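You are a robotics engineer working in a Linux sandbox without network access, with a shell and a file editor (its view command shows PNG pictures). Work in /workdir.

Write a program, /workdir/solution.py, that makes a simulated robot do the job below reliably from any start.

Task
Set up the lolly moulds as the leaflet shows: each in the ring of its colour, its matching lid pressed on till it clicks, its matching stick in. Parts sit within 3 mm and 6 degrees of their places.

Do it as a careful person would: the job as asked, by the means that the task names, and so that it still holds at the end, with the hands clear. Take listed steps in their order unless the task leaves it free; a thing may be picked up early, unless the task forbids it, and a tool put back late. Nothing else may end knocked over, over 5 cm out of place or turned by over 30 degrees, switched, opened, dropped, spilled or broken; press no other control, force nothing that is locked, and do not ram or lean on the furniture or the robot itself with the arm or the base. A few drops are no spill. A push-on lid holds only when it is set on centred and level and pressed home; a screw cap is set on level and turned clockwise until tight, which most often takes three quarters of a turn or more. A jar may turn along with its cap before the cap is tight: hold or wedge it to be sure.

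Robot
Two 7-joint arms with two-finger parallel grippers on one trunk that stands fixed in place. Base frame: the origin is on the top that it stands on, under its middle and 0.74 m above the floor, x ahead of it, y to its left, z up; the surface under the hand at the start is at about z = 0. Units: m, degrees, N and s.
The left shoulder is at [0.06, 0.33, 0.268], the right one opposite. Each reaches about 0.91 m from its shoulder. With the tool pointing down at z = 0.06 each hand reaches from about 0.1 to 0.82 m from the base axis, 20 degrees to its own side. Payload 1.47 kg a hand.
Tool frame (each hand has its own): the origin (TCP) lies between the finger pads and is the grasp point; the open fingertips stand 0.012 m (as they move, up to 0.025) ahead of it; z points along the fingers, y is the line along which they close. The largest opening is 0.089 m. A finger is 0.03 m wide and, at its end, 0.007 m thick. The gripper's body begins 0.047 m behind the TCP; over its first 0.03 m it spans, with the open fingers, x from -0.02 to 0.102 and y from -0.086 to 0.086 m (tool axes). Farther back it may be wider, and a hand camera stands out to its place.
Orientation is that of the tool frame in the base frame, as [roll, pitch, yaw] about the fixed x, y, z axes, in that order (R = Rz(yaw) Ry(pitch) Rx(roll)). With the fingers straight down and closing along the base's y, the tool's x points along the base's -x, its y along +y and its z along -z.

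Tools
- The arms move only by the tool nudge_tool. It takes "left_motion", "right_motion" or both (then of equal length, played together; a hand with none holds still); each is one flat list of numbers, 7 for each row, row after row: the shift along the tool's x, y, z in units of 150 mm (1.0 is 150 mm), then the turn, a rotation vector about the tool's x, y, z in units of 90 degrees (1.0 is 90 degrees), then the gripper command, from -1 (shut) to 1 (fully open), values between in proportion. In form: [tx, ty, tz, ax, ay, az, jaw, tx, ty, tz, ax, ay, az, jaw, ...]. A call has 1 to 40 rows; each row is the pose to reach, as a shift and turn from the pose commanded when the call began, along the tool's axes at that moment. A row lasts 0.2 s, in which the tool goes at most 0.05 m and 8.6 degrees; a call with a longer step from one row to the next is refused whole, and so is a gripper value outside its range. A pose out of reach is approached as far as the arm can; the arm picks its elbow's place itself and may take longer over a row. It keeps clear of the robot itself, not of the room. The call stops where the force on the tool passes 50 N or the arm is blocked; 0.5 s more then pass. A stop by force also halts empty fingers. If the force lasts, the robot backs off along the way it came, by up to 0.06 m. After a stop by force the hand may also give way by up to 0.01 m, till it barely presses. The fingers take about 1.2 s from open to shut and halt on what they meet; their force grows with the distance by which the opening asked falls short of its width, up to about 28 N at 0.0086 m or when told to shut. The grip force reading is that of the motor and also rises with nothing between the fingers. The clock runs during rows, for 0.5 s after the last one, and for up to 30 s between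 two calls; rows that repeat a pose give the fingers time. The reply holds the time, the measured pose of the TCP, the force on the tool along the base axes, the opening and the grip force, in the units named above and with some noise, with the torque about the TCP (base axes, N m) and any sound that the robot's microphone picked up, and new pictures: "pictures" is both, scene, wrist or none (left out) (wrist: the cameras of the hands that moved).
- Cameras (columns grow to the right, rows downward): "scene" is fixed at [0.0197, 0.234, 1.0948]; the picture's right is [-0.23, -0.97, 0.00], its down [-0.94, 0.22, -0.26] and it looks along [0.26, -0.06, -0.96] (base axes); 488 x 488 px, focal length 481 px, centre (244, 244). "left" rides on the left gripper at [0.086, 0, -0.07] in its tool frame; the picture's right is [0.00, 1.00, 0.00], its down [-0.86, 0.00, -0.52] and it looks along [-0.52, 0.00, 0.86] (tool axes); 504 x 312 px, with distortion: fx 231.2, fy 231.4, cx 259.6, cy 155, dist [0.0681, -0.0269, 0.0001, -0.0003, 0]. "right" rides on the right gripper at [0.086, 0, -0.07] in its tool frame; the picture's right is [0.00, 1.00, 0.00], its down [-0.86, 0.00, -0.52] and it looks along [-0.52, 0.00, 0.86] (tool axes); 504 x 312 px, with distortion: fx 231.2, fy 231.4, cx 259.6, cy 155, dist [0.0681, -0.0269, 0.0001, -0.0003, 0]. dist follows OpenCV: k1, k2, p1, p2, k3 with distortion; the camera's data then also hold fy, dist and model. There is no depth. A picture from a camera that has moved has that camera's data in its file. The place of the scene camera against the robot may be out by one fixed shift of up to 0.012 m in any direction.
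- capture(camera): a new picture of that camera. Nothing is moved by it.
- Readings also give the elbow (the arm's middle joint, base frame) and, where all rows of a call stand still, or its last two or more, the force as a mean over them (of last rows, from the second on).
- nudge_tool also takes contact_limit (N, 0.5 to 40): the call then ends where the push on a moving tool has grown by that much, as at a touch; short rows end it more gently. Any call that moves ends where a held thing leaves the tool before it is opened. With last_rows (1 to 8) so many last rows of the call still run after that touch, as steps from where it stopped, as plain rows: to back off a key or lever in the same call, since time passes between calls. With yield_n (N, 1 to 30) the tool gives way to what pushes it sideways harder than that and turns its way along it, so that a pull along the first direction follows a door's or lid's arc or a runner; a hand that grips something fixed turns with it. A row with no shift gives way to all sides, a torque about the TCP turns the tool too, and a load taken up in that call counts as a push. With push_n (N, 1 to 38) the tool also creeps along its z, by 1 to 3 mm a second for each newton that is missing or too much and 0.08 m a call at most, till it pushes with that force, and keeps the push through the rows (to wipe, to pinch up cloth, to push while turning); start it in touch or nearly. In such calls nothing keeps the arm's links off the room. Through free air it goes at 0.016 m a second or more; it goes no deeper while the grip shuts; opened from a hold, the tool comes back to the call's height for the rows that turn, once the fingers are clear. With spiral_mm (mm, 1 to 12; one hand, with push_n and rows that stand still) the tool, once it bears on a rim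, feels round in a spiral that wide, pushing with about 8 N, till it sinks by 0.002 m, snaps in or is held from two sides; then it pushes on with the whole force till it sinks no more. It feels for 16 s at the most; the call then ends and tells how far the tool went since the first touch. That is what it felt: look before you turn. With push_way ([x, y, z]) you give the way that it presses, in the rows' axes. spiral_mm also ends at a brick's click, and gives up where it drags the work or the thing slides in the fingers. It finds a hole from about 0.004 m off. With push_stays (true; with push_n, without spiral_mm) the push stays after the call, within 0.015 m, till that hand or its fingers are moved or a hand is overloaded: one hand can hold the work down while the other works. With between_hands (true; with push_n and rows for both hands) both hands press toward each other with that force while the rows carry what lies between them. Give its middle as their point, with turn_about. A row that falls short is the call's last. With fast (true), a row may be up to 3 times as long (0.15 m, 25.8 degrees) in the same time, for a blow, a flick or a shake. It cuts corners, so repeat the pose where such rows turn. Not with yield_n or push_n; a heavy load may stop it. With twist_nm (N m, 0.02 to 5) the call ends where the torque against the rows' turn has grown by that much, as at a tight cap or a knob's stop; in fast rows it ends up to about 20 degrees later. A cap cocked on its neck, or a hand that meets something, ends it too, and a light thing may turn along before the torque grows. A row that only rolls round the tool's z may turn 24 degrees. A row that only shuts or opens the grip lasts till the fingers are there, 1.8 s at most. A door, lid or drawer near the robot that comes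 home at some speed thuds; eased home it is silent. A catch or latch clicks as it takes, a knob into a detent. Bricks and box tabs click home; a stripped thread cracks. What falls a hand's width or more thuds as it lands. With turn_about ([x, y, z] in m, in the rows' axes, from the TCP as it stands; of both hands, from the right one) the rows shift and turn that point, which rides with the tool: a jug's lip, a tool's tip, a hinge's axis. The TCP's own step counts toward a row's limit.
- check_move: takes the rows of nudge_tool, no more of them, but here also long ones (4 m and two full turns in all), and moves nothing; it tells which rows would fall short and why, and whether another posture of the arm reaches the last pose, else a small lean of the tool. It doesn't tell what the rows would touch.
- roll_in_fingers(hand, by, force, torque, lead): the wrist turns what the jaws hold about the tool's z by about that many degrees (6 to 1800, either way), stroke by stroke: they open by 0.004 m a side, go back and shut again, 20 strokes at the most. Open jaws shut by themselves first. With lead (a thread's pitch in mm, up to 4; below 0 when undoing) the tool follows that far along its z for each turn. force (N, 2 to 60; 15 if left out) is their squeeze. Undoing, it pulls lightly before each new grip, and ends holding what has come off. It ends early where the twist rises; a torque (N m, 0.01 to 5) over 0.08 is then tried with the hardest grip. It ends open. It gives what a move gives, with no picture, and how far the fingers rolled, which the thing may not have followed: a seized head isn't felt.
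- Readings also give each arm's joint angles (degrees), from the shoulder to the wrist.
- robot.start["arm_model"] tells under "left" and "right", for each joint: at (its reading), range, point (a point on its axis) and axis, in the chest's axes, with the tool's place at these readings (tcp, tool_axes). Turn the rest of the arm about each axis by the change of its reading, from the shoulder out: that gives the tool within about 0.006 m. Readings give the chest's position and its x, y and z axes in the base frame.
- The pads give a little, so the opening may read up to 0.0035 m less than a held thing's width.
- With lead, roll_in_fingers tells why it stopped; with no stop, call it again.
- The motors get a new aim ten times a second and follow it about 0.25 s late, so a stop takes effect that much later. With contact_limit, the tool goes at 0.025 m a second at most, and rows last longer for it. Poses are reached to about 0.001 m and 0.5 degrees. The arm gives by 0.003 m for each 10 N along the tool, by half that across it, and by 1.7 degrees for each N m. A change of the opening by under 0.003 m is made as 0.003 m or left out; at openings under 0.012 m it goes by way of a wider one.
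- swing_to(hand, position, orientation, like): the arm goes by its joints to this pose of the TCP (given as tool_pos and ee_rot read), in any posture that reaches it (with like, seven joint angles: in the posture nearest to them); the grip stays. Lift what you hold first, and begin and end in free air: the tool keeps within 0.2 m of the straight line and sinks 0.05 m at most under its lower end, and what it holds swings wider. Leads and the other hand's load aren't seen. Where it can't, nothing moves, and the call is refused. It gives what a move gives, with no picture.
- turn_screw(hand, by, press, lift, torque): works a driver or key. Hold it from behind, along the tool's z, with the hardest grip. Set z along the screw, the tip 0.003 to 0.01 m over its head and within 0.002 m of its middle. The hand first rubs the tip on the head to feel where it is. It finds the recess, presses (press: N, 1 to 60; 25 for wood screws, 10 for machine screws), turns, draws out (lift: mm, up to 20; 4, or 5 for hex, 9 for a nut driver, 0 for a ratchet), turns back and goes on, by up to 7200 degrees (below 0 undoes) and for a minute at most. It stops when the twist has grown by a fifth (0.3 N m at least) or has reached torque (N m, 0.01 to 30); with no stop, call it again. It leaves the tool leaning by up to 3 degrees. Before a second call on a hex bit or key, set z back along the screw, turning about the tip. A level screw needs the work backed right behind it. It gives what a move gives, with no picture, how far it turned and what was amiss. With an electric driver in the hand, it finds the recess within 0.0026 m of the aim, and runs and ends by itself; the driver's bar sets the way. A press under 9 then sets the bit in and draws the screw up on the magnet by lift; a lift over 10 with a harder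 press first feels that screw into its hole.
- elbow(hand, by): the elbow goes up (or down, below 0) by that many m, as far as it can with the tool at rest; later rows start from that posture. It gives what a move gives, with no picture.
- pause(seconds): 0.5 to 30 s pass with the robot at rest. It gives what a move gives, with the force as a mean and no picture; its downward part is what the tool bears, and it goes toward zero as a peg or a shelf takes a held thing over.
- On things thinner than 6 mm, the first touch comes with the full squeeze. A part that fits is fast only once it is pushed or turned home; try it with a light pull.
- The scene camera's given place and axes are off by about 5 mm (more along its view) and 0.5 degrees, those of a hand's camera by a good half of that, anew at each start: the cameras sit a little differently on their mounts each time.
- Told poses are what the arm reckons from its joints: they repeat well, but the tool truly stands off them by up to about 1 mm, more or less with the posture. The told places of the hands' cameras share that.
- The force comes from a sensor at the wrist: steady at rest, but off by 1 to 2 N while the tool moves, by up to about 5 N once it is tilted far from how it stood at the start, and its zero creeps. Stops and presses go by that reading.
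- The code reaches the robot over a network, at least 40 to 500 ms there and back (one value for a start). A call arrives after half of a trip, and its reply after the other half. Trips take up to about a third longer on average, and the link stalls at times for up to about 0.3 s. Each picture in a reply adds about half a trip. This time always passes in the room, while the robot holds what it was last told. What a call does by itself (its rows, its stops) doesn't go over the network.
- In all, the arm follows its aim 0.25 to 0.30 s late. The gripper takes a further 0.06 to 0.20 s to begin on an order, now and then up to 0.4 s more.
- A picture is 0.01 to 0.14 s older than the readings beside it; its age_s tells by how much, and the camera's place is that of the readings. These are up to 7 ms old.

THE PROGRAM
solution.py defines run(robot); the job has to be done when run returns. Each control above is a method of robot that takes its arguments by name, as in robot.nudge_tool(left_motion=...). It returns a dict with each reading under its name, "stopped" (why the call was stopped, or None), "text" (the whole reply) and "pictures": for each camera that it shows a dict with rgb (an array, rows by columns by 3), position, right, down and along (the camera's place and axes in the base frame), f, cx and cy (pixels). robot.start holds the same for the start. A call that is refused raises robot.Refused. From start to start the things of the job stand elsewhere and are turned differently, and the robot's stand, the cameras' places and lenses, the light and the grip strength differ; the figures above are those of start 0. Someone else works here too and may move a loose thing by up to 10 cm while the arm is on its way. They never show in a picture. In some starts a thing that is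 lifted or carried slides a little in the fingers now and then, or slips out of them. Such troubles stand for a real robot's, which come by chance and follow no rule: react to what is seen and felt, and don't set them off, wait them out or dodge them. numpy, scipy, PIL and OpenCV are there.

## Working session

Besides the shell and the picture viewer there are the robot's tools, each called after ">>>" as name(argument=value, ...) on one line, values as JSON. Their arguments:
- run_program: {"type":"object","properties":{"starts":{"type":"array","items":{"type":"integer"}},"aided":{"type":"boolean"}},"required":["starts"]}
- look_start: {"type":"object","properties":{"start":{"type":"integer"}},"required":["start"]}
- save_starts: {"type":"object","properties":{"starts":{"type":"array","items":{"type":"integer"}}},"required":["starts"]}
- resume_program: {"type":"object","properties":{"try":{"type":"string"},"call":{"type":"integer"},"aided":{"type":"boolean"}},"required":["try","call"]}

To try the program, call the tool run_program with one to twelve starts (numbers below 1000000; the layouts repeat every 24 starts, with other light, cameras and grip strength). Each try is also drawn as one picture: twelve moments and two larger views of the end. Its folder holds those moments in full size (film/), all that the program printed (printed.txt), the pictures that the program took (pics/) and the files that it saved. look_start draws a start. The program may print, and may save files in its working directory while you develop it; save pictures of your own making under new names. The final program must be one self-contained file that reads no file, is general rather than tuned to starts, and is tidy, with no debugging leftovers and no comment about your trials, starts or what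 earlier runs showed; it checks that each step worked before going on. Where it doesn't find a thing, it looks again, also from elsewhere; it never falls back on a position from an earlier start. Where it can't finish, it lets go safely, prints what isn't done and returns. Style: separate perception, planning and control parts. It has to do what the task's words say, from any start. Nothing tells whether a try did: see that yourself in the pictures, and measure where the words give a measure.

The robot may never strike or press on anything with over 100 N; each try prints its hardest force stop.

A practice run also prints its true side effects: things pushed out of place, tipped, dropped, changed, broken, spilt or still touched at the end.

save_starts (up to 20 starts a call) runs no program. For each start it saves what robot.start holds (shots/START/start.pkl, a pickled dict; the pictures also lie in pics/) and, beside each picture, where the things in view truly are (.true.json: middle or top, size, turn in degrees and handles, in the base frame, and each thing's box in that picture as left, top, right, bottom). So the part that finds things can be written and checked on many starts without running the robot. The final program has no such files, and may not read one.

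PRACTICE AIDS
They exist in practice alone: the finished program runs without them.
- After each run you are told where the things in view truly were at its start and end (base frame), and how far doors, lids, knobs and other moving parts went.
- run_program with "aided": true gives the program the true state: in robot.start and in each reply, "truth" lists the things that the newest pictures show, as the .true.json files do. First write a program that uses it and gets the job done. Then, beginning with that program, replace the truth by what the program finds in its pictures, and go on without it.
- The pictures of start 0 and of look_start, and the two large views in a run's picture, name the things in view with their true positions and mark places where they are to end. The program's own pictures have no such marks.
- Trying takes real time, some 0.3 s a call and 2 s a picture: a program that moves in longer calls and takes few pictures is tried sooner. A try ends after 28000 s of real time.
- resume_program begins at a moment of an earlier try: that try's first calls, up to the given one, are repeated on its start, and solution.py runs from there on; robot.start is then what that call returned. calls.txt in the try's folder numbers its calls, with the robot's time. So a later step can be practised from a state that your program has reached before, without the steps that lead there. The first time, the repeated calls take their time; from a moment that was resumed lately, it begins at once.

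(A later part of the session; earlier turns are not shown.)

```bash
cd /workdir && grep -n -i "force on the tool\|passed 50\|blocked" runs/027_start93/calls.log | cut -c1-230 | head -4; echo; awk '/^9[0-9] /||/^10[0-5] /{p=1} /^106 /{p=0} p' runs/027_start93/calls.log | cut -c1-190 | tail -22; echo ---86; awk '/^1024 /{p=1} /^1031 /{p=0} p' runs/027_start86/calls.log | cut -c1-170; echo ---88; awk '/^421 /{p=1} /^426 /{p=0} p' runs/027_start88/calls.log | cut -c1-170
```

```text
174:104 181.0 cpu0.0 nudge right {'right_motion': 6} [0.2319, -0.0731, 0.0511] 0.0598 [-1.4, -1.4, -3.0] stopped in row 3 (right hand): the force on the tool passed its limit at 52 N (the readings are from after the stop) {'stops 
175:  NOTE call 104 181.0 stopped in row 3 (right hand): the force on the tool passed its limit at 52 N (the readings are from after the stop) {'stops so far': '1, the hardest at 52 N'}

      anyhow ('mould', 'blue') 0.22 [ 255. -153.   19.] 85 0.96 0.89 659
      anyhow ('mould', 'blue') 0.4 [ 255. -153.   18.] 84 0.95 0.89 659
      fallen ('mould', 'blue') [ 254.7 -152.9   18.1] [-0.26  0.96  0.08] 85
      == ('mould', 'blue') [ 264. -189.   15.] Plan(cost=np.float64(5.978971542835552), hand='right', grasp=Grasp(tip=0.056, width=0.042, tilt=np.float64(-0.3490658503988659), aside=0.0, dep
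      special ('mould', 'blue') [ 0.264 -0.189  0.015] right 0 -20 True
98 173.8 cpu0.8 swing right {} [0.2263, -0.0485, 0.1749] 0.0178 [-0.3, -0.8, -2.4]   
      stroke right 3.88 [112.  28. -38. 110. -16. 104. 148.]
99 175.4 cpu0.0 nudge right {'right_motion': 1} [0.2263, -0.0484, 0.175] 0.0598 [-0.2, -0.8, -2.5]   
100 None cpu0.0 captu right {'camera': 'right'} None None None   
      sight ('mould', 'blue') [-0.2 -0.8  0. ] 1.0 86 [ 264.2 -189.8   14.9]
101 177.4 cpu0.0 nudge right {'right_motion': 6} [0.2347, -0.0729, 0.0494] 0.0598 [-5.1, 10.8, 19.0]   
      glide err [-1.2 11.5  5.1] [4.1 1.1 0.7]
102 178.2 cpu0.0 nudge right {'right_motion': 1} [0.2355, -0.0777, 0.0502] 0.0598 [-5.7, 13.8, 36.1]   
      glide err [-0.4  6.7  5.9] [3.3 1.  0.2]
  PRINT blue mould: a move fell short
103 180.0 cpu0.0 pause right {'seconds': 1.0} [0.2368, -0.0849, 0.0488] 0.0598 [-3.2, 7.1, 35.0]   
104 181.0 cpu0.0 nudge right {'right_motion': 6} [0.2319, -0.0731, 0.0511] 0.0598 [-1.4, -1.4, -3.0] stopped in row 3 (right hand): the force on the tool passed its limit at 52 N (the readin
  NOTE call 104 181.0 stopped in row 3 (right hand): the force on the tool passed its limit at 52 N (the readings are from after the stop) {'stops so far': '1, the hardest at 52 N'}
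      glide err [   5.5  -23.9 -123.6] [3.9 1.4 0.2]
      == ('mould', 'blue') [ 264. -190.   15.] Plan(cost=np.float64(8.320287372907), hand='left', grasp=Grasp(tip=0.056, width=0.042, tilt=np.float64(-0.6108652381980153), aside=0.0, depth=0
      special ('mould', 'blue') [ 0.264 -0.19   0.015] left 0 -35 True
105 184.3 cpu1.0 swing right {} [0.4062, -0.0238, 0.2501] 0.0598 [-1.1, 0.2, -2.2]  {'stops so far': '1, the hardest at 52 N'} 
---86
1024 1845.2 cpu0.0 swing left {} [0.3383, -0.008, 0.1799] 0.0129 [0.5, 0.2, -0.2]    LIKE-OFF [  30.   13.    7.  111.   26.   80. -138.] [27.1, 13.3, 10.2, 111.0, 25.3, 
      stroke left 2.65 [  30.   13.    7.  111.   26.   80. -138.]
1025 1846.5 cpu0.0 nudge left {'left_motion': 1} [0.3381, -0.008, 0.1798] 0.0307 [0.1, 0.4, -0.1]   
1026 None cpu0.0 captu left {'camera': 'left'} None None None   
      sight ('stick', 'orange') [ 0.5 -0.2  0. ] 1.0 89 [211.7 -43.1  10.1]
1027 1848.6 cpu0.0 nudge left {'left_motion': 5} [0.3117, -0.0165, 0.0546] 0.0307 [0.4, 0.5, -0.4]   
      glide err [ 0.9 -0.6  0.1] [-0.1 -0.  -0.3]
1028 None cpu0.0 captu left {'camera': 'left'} None None None   
      sight ('stick', 'orange') [-0.1 -0.   0. ] 1.0 170 [211.6 -43.2  10.1]
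1029 1850.8 cpu0.0 nudge left {'left_motion': 7, 'contact_limit': 4.0} [0.3051, -0.0183, 0.0448] 0.0307 [-0.5, 0.2, 1.2] stopped in row 5 (left hand): TOUCH  
      feel err [ 7.8  1.5 10.2] [-0.  -0.2  0.4]
  PRINT orange stick: the fingers did not close on it
1030 1852.5 cpu0.0 pause right {'seconds': 1.0} [0.4739, -0.2423, 0.5517] 0.0182 [0.5, -1.0, 1.2]   
---88
421 None cpu0.0 captu right {'camera': 'right'} None None None   
      sight ('stick', 'red') [-0.  -0.6  0. ] 1.0 92 [ 516.8 -638.5   10.2]
422 696.3 cpu0.0 nudge right {'right_motion': 5} [0.4687, -0.5469, 0.0542] 0.0308 [0.8, 0.0, -0.6]   
      glide err [ 0.6  0.9 -0.5] [-0.1  0.  -0.1]
423 None cpu0.0 captu right {'camera': 'right'} None None None   
      sight ('stick', 'red') [-0.7 -0.   0. ] 0.98 178 [ 516.1 -638.5   10.2]
424 698.4 cpu0.0 nudge right {'right_motion': 7, 'contact_limit': 4.0} [0.4723, -0.5546, 0.0444] 0.0308 [1.5, 0.0, 0.9] stopped in row 6 (right hand): TOUCH  
      feel err [-1.9  5.6  9.8] [ 0.1  0.2 -0. ]
  PRINT red stick: the fingers did not close on it
425 700.0 cpu0.0 pause right {'seconds': 1.0} [0.4708, -0.5546, 0.0448] 0.0308 [0.8, 0.2, 0.6]   
```

```bash
cd /workdir && awk '/^468 /{p=1} /^486 /{p=0} p' runs/027_start94/calls.log | grep -v "glide err" | cut -c1-150
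```

```text
468 None cpu0.0 captu right {'camera': 'right'} None None None   
469 732.8 cpu0.0 nudge right {'right_motion': 6, 'contact_limit': 4.0} [0.4376, -0.0905, 0.0329] 0.0307 [0.3, 0.2, -0.6]   
      feel err [-0.2 -1.1 -1.1] [-0.1  0.1  0.1]
470 734.2 cpu0.0 nudge right {'right_motion': 1} [0.4389, -0.09, 0.0345] 0.0127 [1.2, 0.3, 2.5]   
      held 0.0127 [-66.1   0.   60.1] [51.9 -0. ]
471 736.2 cpu0.0 nudge right {'right_motion': 6} [0.4805, -0.0883, 0.1784] 0.0127 [0.1, -0.1, -1.0]   
472 737.8 cpu0.2 swing right {} [0.4156, -0.0637, 0.1721] 0.0127 [0.1, -0.1, -0.7]   
473 739.2 cpu0.0 swing right {} [0.3692, -0.0354, 0.1845] 0.0127 [0.2, -0.1, -0.9]   
474 740.6 cpu0.0 swing right {} [0.3182, 0.0149, 0.2086] 0.0127 [0.2, -0.1, -0.9]    LIKE-OFF [ 75.   8.   2. 121. -48.  83. 104.] [70.1, 7.7, 7.1, 12
475 741.9 cpu0.0 swing right {} [0.231, 0.0718, 0.2304] 0.0127 [0.1, -0.2, -0.8]    LIKE-OFF [ 92.  -1.   3. 135. -68.  76. 132.] [79.0, -1.2, 16.1, 1
      stroke right 2.26 [ 92.  -1.   3. 135. -68.  76. 132.]
476 None cpu0.0 captu right {'camera': 'right'} None None None   
      load ('stick', 'yellow') [0. 0. 0.] [0. 0. 0.] 0.0 8 
      gone ('stick', 'red') [380. -47.  14.] 0.39
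      gone ('stick', 'orange') [380.  67.  14.] 0.44
      gone ('stick', 'purple') [380.  -9.  14.] 0.52
      found ('stick', 'red') [393. -47.  14.] 1
      found ('stick', 'purple') [390. -10.  14.] 1
  PRINT yellow stick: something has been moved
477 743.8 cpu0.1 pause right {'seconds': 1.0} [0.2315, 0.0716, 0.2301] 0.0127 [0.1, -0.2, -0.8]   
478 745.2 cpu0.2 swing right {} [0.2466, 0.0711, 0.2439] 0.0127 [0.1, -0.2, -0.8]   
479 746.5 cpu0.0 swing right {} [0.2394, 0.0407, 0.2301] 0.0127 [0.2, 0.0, -0.7]   
      stroke right 2.71 [ 53. -30.  25. 159. -93.  33. 128.]
480 None cpu0.0 captu right {'camera': 'right'} None None None   
      load ('stick', 'yellow') [-0.  0.  0.] [ 0.  0. -0.] 0.0 8 
      found ('stick', 'orange') [381.  66.  14.] 1
      stand [0.1 0.4 0. ] 0.91 206
      base ('lid', 'yellow') [0. 0. 0.] 0.0 0 to ring [-1.2 -0.2]
481 748.0 cpu0.1 nudge right {'right_motion': 3} [0.2696, 0.0596, 0.1911] 0.0127 [0.1, -0.1, -0.6]   
482 752.8 cpu0.0 nudge right {'right_motion': 21, 'contact_limit': 4.0} [0.2702, 0.0575, 0.1117] 0.0127 [0.1, -0.1, -0.7]   
      feel err [ 0.5 -1.3  0.4] [ 0.1  0.1 -0. ]
      high -2.6
483 754.1 cpu0.0 nudge right {'right_motion': 1} [0.2698, 0.0573, 0.1121] 0.0288 [0.1, -0.1, -0.7]   
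484 755.8 cpu0.0 nudge right {'right_motion': 5} [0.2401, 0.0411, 0.2298] 0.0288 [0.5, -0.1, -0.8]   
485 None cpu0.0 captu right {'camera': 'right'} None None None   
      placed ('stick', 'yellow') [0. 0. 0.] 0.0 0
      == ('stick', 'red') [393. -47.  14.] Plan(cost=np.float64(3.22980352016436), hand='right', grasp=Grasp(tip=0.072, width=0.013, tilt=0.0, aside=0
```

```bash
cd /workdir && wc -l src/*.py && cat build.sh && cd dev && cat near.py && python3 near.py 027_start93 100 101 102 103 104
```

```text
   427 src/10_model.py
   662 src/20_perception.py
   430 src/30_planning.py
   109 src/40_control.py
   108 src/45_motion.py
   341 src/50_job.py
  2077 total
#!/bin/bash
cd /workdir
cat src/[0-9]*.py > dev/core.py
if [ "$1" = final ]; then grep -v '# DEV$' dev/core.py > solution.py; else cat dev/core.py dev/rec_tail.py > solution.py; fi
if [ "$1" = drop ]; then echo "DROP = $2; SEED = ${3:-0}; STEPS = ${4:-3}" >> solution.py; fi
python3 -m py_compile solution.py
from cases import *
for run,n in zip(sys.argv[1::2],map(int,sys.argv[2::2])):
    w,st=survey_world(run); w=restore(w); log=load(run); r=log[n][2]; hand='left' if 'left_motion' in log[n][1] or log[n][1].get('hand')=='left' else 'right'
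    arm=Arm(hand,st['arm_model'][hand],st['chest position']); q=np.radians(r[hand+'_joint angles']); S=arm.spheres(q,r[hand+'_gripper_width']); H=hand_spheres(r[hand+'_gripper_width']); nl=len(S)-len(H)
    D={'table':S[:,2],'leaflet':w.leaflet_distance(S[:,:3])}
    for k,b in zip(('stand','rail','base'),w.furniture()): D[k]=box_distance(S[:,:3],b)
    for t in r['truth']:
        nm=t['name'].split()
        if nm[-1] in WHOLE and t.get('tilt',0)<10: b=Body(WHOLE[nm[-1]],nm[0],np.zeros(3)); D[t['name']]=body_distance(S[:,:3],b.placed(np.array(t['centre'])-b.height/2*UP))
    print(run,n,hand,np.degrees(q).round(),'x_tool',arm.tool(q).axes[:,0].round(2),r[hand+'_ft_force'],r[hand+'_moment'])
    for k,d in sorted(D.items(),key=lambda kv:(kv[1]-S[:,3]).min())[:3]:
        i=(d-S[:,3]).argmin(); print('   ',k,round((d-S[:,3]).min()*1000),('link',int(arm.links[i])) if i<nl else (H[i-nl]*1000).round(),(S[i,:3]*1000).round())Traceback (most recent call last):
  File "/workdir/dev/near.py", line 4, in <module>
    arm=Arm(hand,st['arm_model'][hand],st['chest position']); q=np.radians(r[hand+'_joint angles']); S=arm.spheres(q,r[hand+'_gripper_width']); H=hand_spheres(r[hand+'_gripper_width']); nl=len(S)-len(H)
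                                                                           ~^^^^^^^^^^^^^^^^^^^^^^
KeyError: 'right_joint angles'
```

```bash
cd /workdir && cat src/10_model.py src/30_planning.py
```

```text
"""Sets up the lolly mould set: moulds into their rings, lids pressed on, sticks in.

The file has five parts: the model of the things and the robot, perception, planning, control,
and the job that ties them together. Lengths are in m; angles are in radians unless named degrees.
"""
import heapq
from collections import namedtuple
from contextlib import suppress
from dataclasses import dataclass, field
from itertools import combinations, product

import cv2
import numpy as np
from scipy.spatial.transform import Rotation

# ======================================================================================
# Model: the things, the room and the robot
# ======================================================================================

UP = np.array([0.0, 0.0, 1.0])
HANDS = ("left", "right")
HUES = {"red": 2, "orange": 25, "yellow": 48, "green": 130, "blue": 215, "purple": 275}
COLOURS = tuple(HUES)

# A shape is a solid of revolution: convex pieces, each a list of (height over the foot, radius).
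Shape = namedtuple("Shape", "name pieces")
MOULD = Shape("mould", (((0.0, 0.015), (0.075, 0.021)),))
LID = Shape("lid", (((0.0, 0.024), (0.014, 0.024)), ((0.014, 0.008), (0.024, 0.008))))
STICK = Shape("stick", (((0.0, 0.001), (0.005, 0.003), (0.066, 0.003)),
                        ((0.066, 0.010), (0.069, 0.010)),
                        ((0.069, 0.0065), (0.096, 0.0065), (0.099, 0.004))))
MOULD_TOP = Shape("mould", (((0.035, 0.0178), (0.075, 0.021)),))
STICK_HEAD = Shape("stick", STICK.pieces[1:])
STICK_BLADE = Shape("stick", STICK.pieces[:2])
RING = Shape("ring", (((0.0, 0.029),),))
WHOLE = {"mould": MOULD, "lid": LID, "stick": STICK}
SHOWN_AT_FIRST = {"ring": RING, "stick": STICK_HEAD, "mould": MOULD, "lid": LID}
SHOWN_SEATED = {"mould": MOULD_TOP, "lid": LID, "stick": STICK_HEAD}
SHOWN_HELD = {"mould": MOULD, "lid": LID, "stick": STICK_BLADE}
SEATED_ON = {"mould": "ring", "lid": "mould", "stick": "lid"}

RING_HOLE = 0.021
RING_PITCH = 0.068
STAND_SIZE = np.array([0.212, 0.144, 0.041])
HOLDER_SIZE = np.array([0.244, 0.060, 0.080])
HOLDER_RAIL = 0.034
LEAFLET_WIDTH = 0.42
LEAFLET_HEIGHT = 0.265
LEAFLET_LEAN = 0.5
REST_HEIGHT = {"mould": 0.0, "lid": 0.0, "stick": 0.014, "ring": STAND_SIZE[2]}
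SEAT_HEIGHT = {"mould": 0.006, "lid": 0.071, "stick": 0.029}
MOUTH_HEIGHT = {"mould": 0.041, "lid": 0.081, "stick": 0.095}

UPPER_ARM = np.array([0.0525, 0.0, 0.293])
FOREARM = np.array([-0.0775, 0.0, 0.3426])
WRIST = np.array([-0.076, 0.0, 0.2468])
TOOL_AT_ZERO = np.diag([-1.0, -1.0, 1.0])
FULL_OPENING = 0.089

# Capsules (link, end, end, radius) of the right arm at zero angles, from its shoulder.
LINK_CAPSULES = (
    (0, (0, 0, -0.25), (0, 0, -0.21), 0.072), (0, (0, 0, -0.17), (0, 0, -0.13), 0.066),
    (0, (0, 0, -0.09), (0, 0, -0.05), 0.061), (1, (0, 0, 0), (0, 0.05, 0), 0.052),
    (2, (0, 0.082, 0), (0, 0.082, 0.11), 0.050), (2, (0, 0.04, 0.12), (0, 0, 0.12), 0.050),
    (2, (0, 0, 0.16), (0, 0, 0.20), 0.048), (3, (0.015, 0.012, 0.24), (0.0525, 0.012, 0.293), 0.048),
    (4, (0.0525, -0.03, 0.293), (0.0525, -0.076, 0.293), 0.049),
    (4, (0.015, -0.076, 0.335), (-0.025, -0.076, 0.38), 0.047),
    (4, (-0.025, -0.04, 0.385), (-0.025, 0, 0.39), 0.045), (4, (-0.025, 0, 0.44), (-0.025, 0, 0.49), 0.043),
    (5, (-0.025, -0.025, 0.53), (-0.025, -0.06, 0.57), 0.038),
    (5, (-0.025, -0.06, 0.60), (-0.025, -0.06, 0.636), 0.038),
    (6, (-0.025, 0, 0.636), (-0.101, 0, 0.636), 0.044), (6, (-0.101, 0, 0.67), (-0.101, 0, 0.71), 0.042))
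# Spheres in the tool frame, wider than the hand, that the robot will not bring up to its own parts.
HAND_GUARD = np.array([(-0.04, 0.0, -0.09, 0.041), (0.005, 0.034, -0.105, 0.047), (0.005, -0.034, -0.105, 0.047),
                       (0.003, 0.059, -0.067, 0.020), (0.003, -0.059, -0.067, 0.020)])
MAST_CAPSULES = (((0, 0, 0.02), (0, 0, 0.05), 0.052), ((0, 0, 0.11), (-0.25, 0, 0.85), 0.022))


def log(*words):  # DEV
    pass  # DEV
def other_hand(hand):
    return HANDS[1 - HANDS.index(hand)]


def unit(vector):
    return vector / np.linalg.norm(vector, axis=-1, keepdims=True)


def turn(vector):
    """The rotation matrix of a rotation vector."""
    return Rotation.from_rotvec(vector).as_matrix()


def about(axis, angles):
    """Rotation matrices about the y axis (1) or the z axis (2) for an array of angles."""
    angles = np.asarray(angles, float)
    i, j = (axis + 1) % 3, (axis + 2) % 3
    matrices = np.zeros(angles.shape + (3, 3))
    matrices[..., axis, axis] = 1
    matrices[..., i, i] = matrices[..., j, j] = np.cos(angles)
    matrices[..., j, i] = np.sin(angles)
    matrices[..., i, j] = -np.sin(angles)
    return matrices


def shortest_turn(start, end):
    """The least rotation that takes one unit vector to another."""
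    cross = np.cross(start, end)
    sine = np.linalg.norm(cross)
    if sine < 1e-9:
        return np.eye(3) if start @ end > 0 else turn(np.pi * unit(np.cross(start, [0.6, 0.8, 0.1])))
    return turn(cross / sine * np.arctan2(sine, start @ end))


def angle_between(a, b):
    return float(np.arccos(np.clip(a @ b, -1, 1)))


def beads(start, end, spacing):
    """Points from start to end, at most the spacing apart."""
    start, end = np.array(start, float), np.array(end, float)
    return np.linspace(start, end, int(np.ceil(np.linalg.norm(end - start) / spacing)) + 1)


def fingertip_reach(opening):
    """How far the fingertips stand ahead of the TCP: the fingers swing on 55 mm links."""
    return np.sqrt(0.055 ** 2 - (opening / 2 - 0.009) ** 2) - 0.0297


@dataclass
class Pose:
    position: np.ndarray
    axes: np.ndarray

    def shifted(self, shift):
        return Pose(self.position + shift, self.axes)

    def inverse(self):
        return Pose(-self.axes.T @ self.position, self.axes.T)


@dataclass
class Body:
    """A round coloured thing: the middle of its foot and the way of its axis."""
    shape: Shape
    colour: str
    foot: np.ndarray
    axis: np.ndarray = field(default_factory=UP.copy)

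    @property
    def name(self):
        return self.shape.name

    @property
    def key(self):
        return self.name, self.colour

    @property
    def height(self):
        return self.shape.pieces[-1][-1][0]

    @property
    def middle(self):
        return self.at((self.shape.pieces[0][0][0] + self.height) / 2)

    @property
    def tilt(self):
        return angle_between(self.axis, UP)

    @property
    def lowest(self):
        return np.vstack(self.rims())[:, 2].min()

    def at(self, height):
        return self.foot + height * self.axis

    def carried(self, pose):
        """The body as seen from outside a frame with that pose."""
        return Body(self.shape, self.colour, pose.position + pose.axes @ self.foot, pose.axes @ self.axis)

    def placed(self, foot, axis=UP):
        return Body(self.shape, self.colour, np.array(foot, float), np.array(axis, float))

    def shown_as(self, shape):
        return Body(shape, self.colour, self.foot, self.axis)

    def whole(self):
        return self.shown_as(WHOLE.get(self.name, RING))

    def rims(self, count=40):
        """Points on the circles that bound each convex piece."""
        angles = np.linspace(0, 2 * np.pi, count, endpoint=False)
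        circle = np.column_stack([np.cos(angles), np.sin(angles)]) @ shortest_turn(UP, self.axis)[:, :2].T
        return [np.vstack([self.at(height) + radius * circle for height, radius in piece])
                for piece in self.shape.pieces]

    def spheres(self):
        """Small spheres (x, y, z, radius) that cover the body's surface."""
        points = [beads(a, b, 0.015) for rim in self.rims(8) for a, b in zip(rim[:8], rim[-8:])]
        return np.column_stack([np.vstack(points), np.full(sum(map(len, points)), 0.002)])


Box = namedtuple("Box", "frame half")


def box_distance(points, box):
    outside = np.abs((points - box.frame.position) @ box.frame.axes) - box.half
    return np.linalg.norm(np.maximum(outside, 0), axis=-1) + np.minimum(outside.max(-1), 0)


def box_corners(box):
    """The corners of a box, as far as it is above the table."""
    corners = box.frame.position + (list(product((-1, 1), repeat=3)) * box.half) @ box.frame.axes.T
    return np.maximum(corners, [-np.inf, -np.inf, 0])


def row_frame(points):
    """The middle of some points on the table, and axes with x along their longest way."""
    points = np.array(points)[:, :2]
    way = np.linalg.svd(points - points.mean(0))[2][0]
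    return Pose(np.append(points.mean(0), 0.0), about(2, np.arctan2(way[1], way[0])))


class World:
    """What is known of the room. Until they are measured, walls and leaflet are taken to be close."""

    def __init__(self):
        self.bodies = {}
        self.seated = set()
        self.slots = {}
        self.strays = {}
        self.tried = []
        self.side_wall, self.far_wall = -0.46, 0.7
        self.leaflet = Pose(np.array([0.45, 0.0, 0.0]), np.eye(3))
        self.leaflet_width = 2.0

    def put(self, *bodies):
        for body in bodies:
            self.bodies[body.key] = body
            self.strays.pop(body.key, None)
            if body.shape is STICK_HEAD and abs(body.foot[2] - REST_HEIGHT["stick"]) < 0.002:
                self._note_slot(body)

    def put_seated(self, part):
        self.put(self.seat(part).shown_as(SHOWN_SEATED[part.name]))
        self.seated.add(part.key)

    def lose(self, body):
        """Notes that a part has left its known place, and must be looked for near it."""
        self.bodies.pop(body.key, None)
        self.seated.discard(body.key)
        self.strays[body.key] = body.middle

    def rings(self):
        return [body for body in self.bodies.values() if body.shape is RING]

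    def _note_slot(self, stick):
        """Notes where a stick stands in the holder. If it stands elsewhere than before, so does the holder."""
        shift = stick.foot - self.slots.setdefault(stick.colour, stick.foot)
        for colour in self.slots if np.linalg.norm(shift) > 0.01 else [stick.colour]:
            self.slots[colour] = self.slots[colour] + shift

    def stand(self):
        """The rings and all that sits in them."""
        return self.rings() + [self.bodies[key] for key in self.seated]

    def stand_middle(self):
        return np.mean([ring.foot for ring in self.rings()], 0)

    def loose(self):
        return [body for key, body in self.bodies.items() if body.shape is not RING and key not in self.seated]

    def missing(self):
        return [(name, colour) for name in SHOWN_AT_FIRST for colour in COLOURS if (name, colour) not in self.bodies]

    def can_seat(self, key):
        """Whether the step before is done for that part."""
        name, colour = key
        return name == "mould" or (SEATED_ON[name], colour) in self.seated

    def seat(self, part):
        """The part where it belongs: in its ring, or on the part of the step before."""
        base = self.bodies[SEATED_ON[part.name] if self.can_seat(part.key) else "ring", part.colour]
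        return part.placed(np.append(base.foot[:2], SEAT_HEIGHT[part.name]))

    def furniture(self):
        """The stand and the stick holder, as boxes that are mirrored in the table."""
        boxes = []
        if self.rings():
            boxes.append(Box(row_frame([ring.foot for ring in self.rings()]), STAND_SIZE * [0.5, 0.5, 1]))
        if len(self.slots) > 1:
            frame = row_frame(list(self.slots.values()))
            boxes.append(Box(frame, np.array([HOLDER_SIZE[0] / 2, HOLDER_RAIL / 2, HOLDER_SIZE[2]])))
            boxes.append(Box(frame, np.array([HOLDER_SIZE[0] / 2, HOLDER_SIZE[1] / 2, 0.012])))
        return boxes

    def leaflet_distance(self, points):
        x, y, z = np.moveaxis((points - self.leaflet.position) @ self.leaflet.axes, -1, 0)
        return np.max([(LEAFLET_LEAN * z - x) / np.hypot(1, LEAFLET_LEAN), np.abs(y) - self.leaflet_width / 2,
                       z - LEAFLET_HEIGHT], 0)

    def leaflet_gap(self, start, end):
        """How near a straight line comes to the leaflet."""
        return self.leaflet_distance(beads(start, end, 0.01)).min()


def hand_spheres(opening):
    """Spheres (x, y, z, radius) in the tool frame that cover the gripper and its camera."""
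    tip, half = fingertip_reach(opening), opening / 2
    side = [(x, half + 0.004 + back / 12, tip - 0.004 - back, 0.0045 + back / 12)
            for x in (-0.011, 0, 0.011) for back in (0, 0.012, 0.024)]
    side += [(x, half + out, tip - back, 0.012)
             for x in (-0.007, 0.007) for out, back in ((0.011, 0.045), (0.027, 0.062))]
    side += [(0, half / 2 + 0.033, -0.062, 0.018), (0, 0.04, -0.09, 0.022),
             (0, 0.018, -0.077, 0.030), (0, 0.014, -0.11, 0.039)]
    middle = [(0, 0, -0.15, 0.042), (0.086, 0, -0.073, 0.025), (0.058, 0, -0.1, 0.015), (-0.04, 0, -0.165, 0.013)]
    return np.vstack([side, np.array(side) * [1, -1, 1, 1], middle])


class Arm:
    """The kinematics of one arm, for arrays of postures. The left arm mirrors the right one."""

    def __init__(self, hand, model, chest):
        self.side = 1.0 if hand == "right" else -1.0
        self.signs = np.array([self.side, 1] * 3 + [self.side])
        self.shoulder = np.array(chest) + model["point"][0]
        self.low, self.high = np.radians(model["range"]).T
        spheres = [(link, *point * [1, self.side, 1], radius)
                   for link, a, b, radius in LINK_CAPSULES for point in beads(a, b, 0.045)]
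        self.links = np.array([sphere[0] for sphere in spheres])
        self.centres = np.array([sphere[1:4] for sphere in spheres])
        self.radii = np.array([sphere[4] for sphere in spheres])
        wrist = UPPER_ARM + FOREARM
        self.pivots = np.array([[0, 0, 0]] * 3 + [UPPER_ARM, wrist, wrist, wrist + WRIST])

    def frames(self, postures):
        """Each link's rotation and shift from its place at zero angles."""
        axes = [np.tile(np.eye(3), (len(postures), 1, 1))]
        shifts = [np.tile(self.shoulder, (len(postures), 1))]
        for joint, pivot in enumerate(self.pivots):
            axes.append(axes[-1] @ about(1 if joint % 2 else 2, postures[:, joint] * self.signs[joint]))
            shifts.append(shifts[-1] + (axes[-2] - axes[-1]) @ pivot)
        return np.stack(axes, 1), np.stack(shifts, 1)

    def tools(self, postures):
        axes, shifts = self.frames(postures)
        return axes[:, 7] @ self.pivots[6] + shifts[:, 7], axes[:, 7] @ TOOL_AT_ZERO

    def tool(self, posture):
        positions, axes = self.tools(posture[None])
        return Pose(positions[0], axes[0])

    def link_centres(self, postures):
        axes, shifts = self.frames(postures)
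        return np.einsum("nsij,sj->nsi", axes[:, self.links], self.centres) + shifts[:, self.links]

    def spheres(self, posture, opening):
        """Spheres (x, y, z, radius) that cover the arm and its hand."""
        tool, hand = self.tool(posture), hand_spheres(opening)
        hand[:, :3] = tool.position + hand[:, :3] @ tool.axes.T
        return np.vstack([np.column_stack([self.link_centres(posture[None])[0], self.radii]), hand])
< truncated lines 361-598 >
...= wrist) & (np.abs(postures[:, 2]) < np.radians(130))
        postures, owners = postures[kept], usable[owners[kept]]
        costs = crowding(hand_gaps, 0.025) + [self.repeat_cost(pose) for pose in poses]
        costs = costs[owners] + self.posture_costs(postures, present)
        order = np.argsort(costs)
        found = []
        for batch in np.array_split(order, max(1, len(order) // 200)):
            if len(found) >= 30 or not len(batch):
                break
            gaps = self.arm_gaps(postures[batch])
            batch, gaps = batch[gaps > LEAST_GAP], gaps[gaps > LEAST_GAP]
            if not len(batch):
                continue
            rising, which = postures[batch], owners[batch]
            for shift in shifts:
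                rising, missed = self.arm.follow(rising, positions[which] + shift[which], axes[which])
                sound = (missed < 5e-4) & (self.arm.room_in_joints(rising) > np.radians(3)) & (rising[:, 3] > 0.62)
                gaps = np.where(sound, np.minimum(gaps, self.arm_gaps(rising)), -1)
            totals = costs[batch] + crowding(gaps, 0.03) + 4 * crowding(gaps, 0.01 + 0.003 * len(self.world.tried))
            found += [Stroke(total, poses[owner], ways[owner], posture)
                      for total, gap, owner, posture in zip(totals, gaps, which, rising) if gap > LEAST_GAP]
        return sorted(found, key=lambda stroke: stroke.cost)

    def route(self, start, goal):
        """Postures that lead from one posture to another by clear joint moves, or None."""
        nodes = np.array([start, goal])
        node_gaps = self.gaps(nodes)
        if self._clear(start, goal, node_gaps):
            return [goal]
        vias = self._vias(start, goal)
        via_gaps = self.gaps(vias)
        keep = via_gaps > min(LEAST_GAP, node_gaps.max())
        keep &= np.isin(wrist_family(vias), wrist_family(nodes))
        nodes, node_gaps = np.vstack([nodes, vias[keep]]), np.append(node_gaps, via_gaps[keep])
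        lengths = np.linalg.norm((nodes[:, None] - nodes) * JOINT_LEVERS, axis=2) + 0.15
        queue, reached = [(0.0, 0.0, 0, ())], set()
        for _ in range(2500):
            if not queue:
                break
            _, gone, node, trail = heapq.heappop(queue)
            if node in reached or trail and not self._clear(nodes[trail[-1]], nodes[node],
                                                            node_gaps[[trail[-1], node]]):
                continue
            if node == 1:
                return [nodes[k] for k in trail[1:]] + [goal]
            reached.add(node)
            for other in set(range(len(nodes))) - reached:
                so_far = gone + lengths[node, other]
                heapq.heappush(queue, (so_far + (other != 1) * lengths[other, 1], so_far, other, trail + (node,)))
        return None

    def _clear(self, start, goal, end_gaps):
        """Whether a joint move keeps its distance; near an end it may be as close as that end is."""
        length = np.abs(goal - start) @ JOINT_LEVERS
        shares = np.linspace(0, 1, int(length / 0.025) + 3)[1:-1]
        needed = np.min([np.full(len(shares), LEAST_GAP), end_gaps[0] - 0.001 + 0.05 * shares * length,
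                         end_gaps[1] - 0.001 + 0.05 * (1 - shares) * length], 0)
        postures = start + shares[:, None] * (goal - start)
        return all((self.gaps(postures[k::3]) >= needed[k::3]).all() for k in range(min(3, len(shares))))

    def _vias(self, start, goal):
        """Postures near the direct move, with the hand raised or drawn aside, and some over the table."""
        shares = np.array([0, 0.25, 0.5, 0.75, 1])
        offsets = np.array([(0, 0, 0.04), (0, 0, 0.1), (0, 0, 0.22), (0.08, 0, 0.03), (0.16, 0, 0.1), (0.3, 0, 0.12),
                            (-0.1, 0, 0.08), (0.05, 0.12, 0.08), (0.05, -0.12, 0.08)])
        postures = np.repeat(start + shares[:, None] * (goal - start), len(offsets), 0)
        positions, axes = self.arm.tools(postures)
        postures, _ = self.arm.follow(postures, positions + np.tile(offsets, (len(shares), 1)), axes, rounds=8)
        general = np.radians([(heading + twist, lean, -twist, bend, 0, 180 - lean - bend, 0)
                              for heading in (-45, 15, 60) for twist in (0, 45)
                              for lean, bend in ((0, 90), (-15, 125))])
        general[:, 6] = (start[6] + goal[6]) / 2
        postures = np.vstack([postures, general, PARK])
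        return postures[self.arm.room_in_joints(postures) > np.radians(2)]

    def can_glide(self, posture, poses):
        """Whether the arm stays clear as the tool is led through some poses."""
        postures = [posture[None]]
        for pose in poses:
            postures.append(self.arm.follow(postures[-1], pose.position[None], pose.axes[None], rounds=8)[0])
        gaps = self.arm_gaps(np.vstack(postures))
        return gaps.min() >= min(0, gaps[0])

    def pieces(self, start, goal):
        """Splits a joint move until the tool keeps near the straight line of each piece.

        The robot finds a posture with the forearm rolled over only from a similar one.
        """
        shares = np.linspace(0, 1, 9)[:, None]
        positions = self.arm.tools(start + shares * (goal - start))[0]
        astray = np.linalg.norm(positions - positions[0] - shares * (positions[-1] - positions[0]), axis=1).max()
        easy = min(max(abs(start[4]), abs(goal[4])), np.abs(goal - start)[:6].max()) < np.radians(24)
        if easy and astray < 0.15 and positions[:, 2].min() > positions[[0, -1], 2].min() - 0.03:
            return [goal]
        middle = (start + goal) / 2
        return self.pieces(start, middle) + self.pieces(middle, goal)


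def crowding(gaps, wanted):
    return 3 * np.clip(1 - gaps / wanted, 0, None) ** 2


def downward(heading):
    """Tool axes with the fingers straight down and the camera on the side away from the heading."""
    return about(2, heading) @ np.diag([-1.0, 1.0, -1.0])


def grasp_pose(part, grasp, heading):
    """The tool's pose for a grasp, turned by the heading about the part's axis. At 0 the fingers close level."""
    frame = about(2, np.arctan2(part.axis[1], part.axis[0])) @ about(1, part.tilt)
    axes = frame @ downward(heading) @ about(1, grasp.tilt) @ about(2, grasp.spin)
    aside = grasp.aside * np.clip(-axes[2, 0] / 0.2, -1, 1)
    return Pose(part.at(grasp.tip) - axes @ [aside, 0, fingertip_reach(grasp.width) - grasp.depth], axes)


def held(part, grasp):
    """The part in the frame of a tool that has taken it from above with that grasp."""
    tool = min((grasp_pose(part, grasp, heading) for heading in (0, np.pi)), key=lambda pose: pose.axes[2, 2])
    return part.whole().carried(tool.inverse())


def swung(load, grasp, angle):
    """The load, turned about the line along which the fingers close on it."""
    return twisted([load], np.array([0, 0, 0, 0, angle, 0]), load.at(grasp.tip + 0.005))[0]


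def aligned(axes, load, target):
    """The tool's pose, with axes near the given ones, that brings its load to the target."""
    axes = shortest_turn(axes @ load.axis, target.axis) @ axes
    return Pose(target.foot - axes @ load.foot, axes)


def let_down(load, grasp, tilt):
    """The load touching the table at that tilt, with its middle over the origin; None if the hand is in the way."""
    x, y, _ = downward(0.0) @ load.axis
    body = load.placed(np.zeros(3), about(2, np.arctan2(y, x + 0.1)) @ about(1, tilt) @ UP)
    target = body.placed([*-body.middle[:2], -body.lowest], body.axis)
    tool, hand = aligned(downward(0.0), load, target), hand_spheres(grasp.width + grasp.play)
    clear = (tool.position[2] + hand[:, :3] @ tool.axes[2] - hand[:, 3]).min() > LEAST_GAP
    return target if clear and tool.axes[2, 2] < -np.cos(MOST_LEAN) and abs(tool.axes[2, 1]) < 0.2 else None


def release_tilts(part):
    """The tilts at which a part that is taken from this pose may be let go, the best first."""
    return [tilt for tilt in np.radians(RELEASE_TILTS[part.name]) if tilt < part.tilt + 0.4 or part.name == "stick"]


def approach_height(target):
    """How far over the target a load still hangs free of its seat."""
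    return (MOUTH_HEIGHT[target.name] - target.foot[2] if target.lowest > 0.003 else 0.004) + 0.011


class Planner:
    """Chooses hands, grasps and strokes. It counts on the idle arm being parked."""

    def __init__(self, world, arms, posture_of):
        self.world, self.arms, self.posture_of = world, arms, posture_of

    def space(self, hand, grasp, load, skip):
        idle = self.arms[other_hand(hand)].spheres(PARK, FULL_OPENING)
        return Space(self.world, self.arms[hand], idle, grasp.width + grasp.play, load, skip, 0.0, grasp.play - 0.006)

    def picks(self, hand, part, grasp, wrist):
        """Strokes that take the part. They lead back along the tool, or straight out of a holder, and then up."""
        poses = [grasp_pose(part, grasp, heading) for heading in HEADINGS]
        poses = [pose for pose in poses
                 if pose.axes[2, 2] < -np.cos(MOST_LEAN) and abs(pose.axes[2, 1]) < np.sin(MOST_SLOPE)]
        if not poses:
            return []
        enclosed = any(box_distance(part.foot, box) < -0.005 for box in self.world.furniture())
        points, ways = np.vstack(part.rims(12)) - part.at(grasp.tip), []
        for pose in poses:
            back = part.axis if enclosed else -pose.axes[:, 2]
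            rise = max(0.01, CARRY_HEIGHT - min(part.lowest, part.foot[2]) - 0.075 * back[2])
            ways.append([min(0.06, (points @ back).max() + 0.01) * back, 0.075 * back, 0.075 * back + rise * UP])
        space = self.space(hand, grasp, None if enclosed else held(part, grasp), {part.key})
        return space.strokes(poses, ways, self.posture_of(hand), wrist)

    def placings(self, hand, load, grasp, wrist, target):
        """Strokes that set the load down. At their top the hand stands back, so that the camera sees past the load."""
        level = aligned(downward(0.0), load, target)
        pivot = target.middle
        poses = [Pose(pivot + spin @ (level.position - pivot), spin @ level.axes) for spin in about(2, HEADINGS)]
        ways = [[approach_height(target) * UP, (approach_height(target) + 0.012) * UP,
                 (CARRY_HEIGHT - target.lowest) * UP + STAND_BACK[load.name] * unit(np.cross(pose.axes[:, 1], UP))]
                for pose in poses]
        skip = {load.key} | {(name, load.colour) for name in WHOLE if (name, load.colour) in self.world.seated}
        return self.space(hand, grasp, load, skip).strokes(poses, ways, self.posture_of(hand), wrist)

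    def direct(self, part, active=None):
        """The best plan to pick a part and seat it with one hand, or None. A laden wrist does not roll over."""
        seat, plans = self.world.seat(part), []
        for grasp, wrist in product((grasp for grasp in GRASPS[part.name] if grasp.seats), WRISTS):
            handicap = TILT_COST * abs(grasp.tilt)
            for hand in HANDS:
                picks = self.picks(hand, part, grasp, wrist)
                placings = picks and self.placings(hand, held(part, grasp), grasp, wrist, seat)
                if placings:
                    cost = picks[0].cost + placings[0].cost + handicap + 0.8 * (hand != active)
                    plans.append(Plan(cost, hand, grasp, wrist))
            if plans and min(plans).cost < EASY + handicap:
                break
        return min(plans, default=None)

    def free_spots(self, key):
        """Places on the table with room for a part, the roomiest first."""
        space = self.space(HANDS[0], GRASPS[key[0]][0], None, {key})
        spots = np.array([(x, y, 0.0) for x in np.arange(0.2, 0.53, 0.02) for y in np.arange(-0.55, 0.56, 0.02)])
        room = np.min([space.room_distance(spots)] + [box_distance(spots, box) for box in space.boxes]
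                      + [body_distance(spots + 0.007 * UP, body) for body in space.bodies], 0)
        scores = np.minimum(room, 0.1) - 0.1 * np.linalg.norm(spots - [0.35, 0, 0], axis=1)
        chosen = []
        for index in np.argsort(-scores):
            if room[index] > 0.045 and all(np.linalg.norm(spots[index] - spot) > 0.08 for spot in chosen):
                chosen.append(spots[index])
        return chosen[:10]

    def takes(self, part, grasps):
        """The plans to pick the part with one of these grasps, the best first."""
        return sorted(Plan(stroke.cost + TILT_COST * angle_between(stroke.work.axes[:, 2], -UP), hand, grasp, wrist)
                      for grasp, hand, wrist in product(grasps, HANDS, WRISTS)
                      for stroke in self.picks(hand, part, grasp, wrist)[:1])

    def lies_ready(self, part, bearable):
        """Whether a part that lies there can be seated next or, if it is a lid on its neck, be turned further."""
        if part.name != "lid":
            plan = self.direct(part)
            return plan is not None and plan.cost < bearable
        tilt = max(tilt for tilt in release_tilts(part) if tilt < part.tilt - 0.4 and tilt != np.pi / 2)
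        grasps = [grasp for grasp in GRASPS["lid"] if let_down(held(part, grasp), grasp, tilt)]
        return any(self.picks(hand, part, grasp, 0) for grasp, hand in product(grasps, HANDS))

    def stopover(self, hand, load, grasp, wrist, tilt):
        """Strokes that let the load go on the table, at that tilt, at a place from where it can be seated."""
        target = let_down(load, grasp, tilt)
        for spot in self.free_spots(load.key) if target else ():
            strokes = self.placings(hand, load, grasp, wrist, target.placed(target.foot + spot, target.axis))
            upright = strokes and self.direct(load.placed(spot))
            if upright and tilt < TOPPLES_AT:
                return strokes
            for work in {id(stroke.work): stroke.work for stroke in strokes if upright}.values():
                if self.lies_ready(load.carried(work), upright.cost + EASY):
                    return [stroke for stroke in strokes if stroke.work is work]
        return []

    def detour(self, part, grasps):
        """A plan that takes the part to a stopover, where it is more upright or easier to get at; or None."""
        plans = self.takes(part, grasps)
        for tilt in release_tilts(part):
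            for plan in [plan for plan in plans if let_down(held(part, plan.grasp), plan.grasp, tilt)][:8]:
                if self.stopover(plan.hand, held(part, plan.grasp), plan.grasp, plan.wrist, tilt):
                    return plan
        return None

    def choose(self, part, active):
        """The next plan for a part, or None."""
        plan = self.direct(part, active)
        if plan is not None and self.picks(plan.hand, part, plan.grasp, plan.wrist)[0].cost < CRAMPED:
            return plan
        return self.detour(part, GRASPS[part.name]) or plan or self.detour(part, TIGHT_GRASPS[part.name])
```

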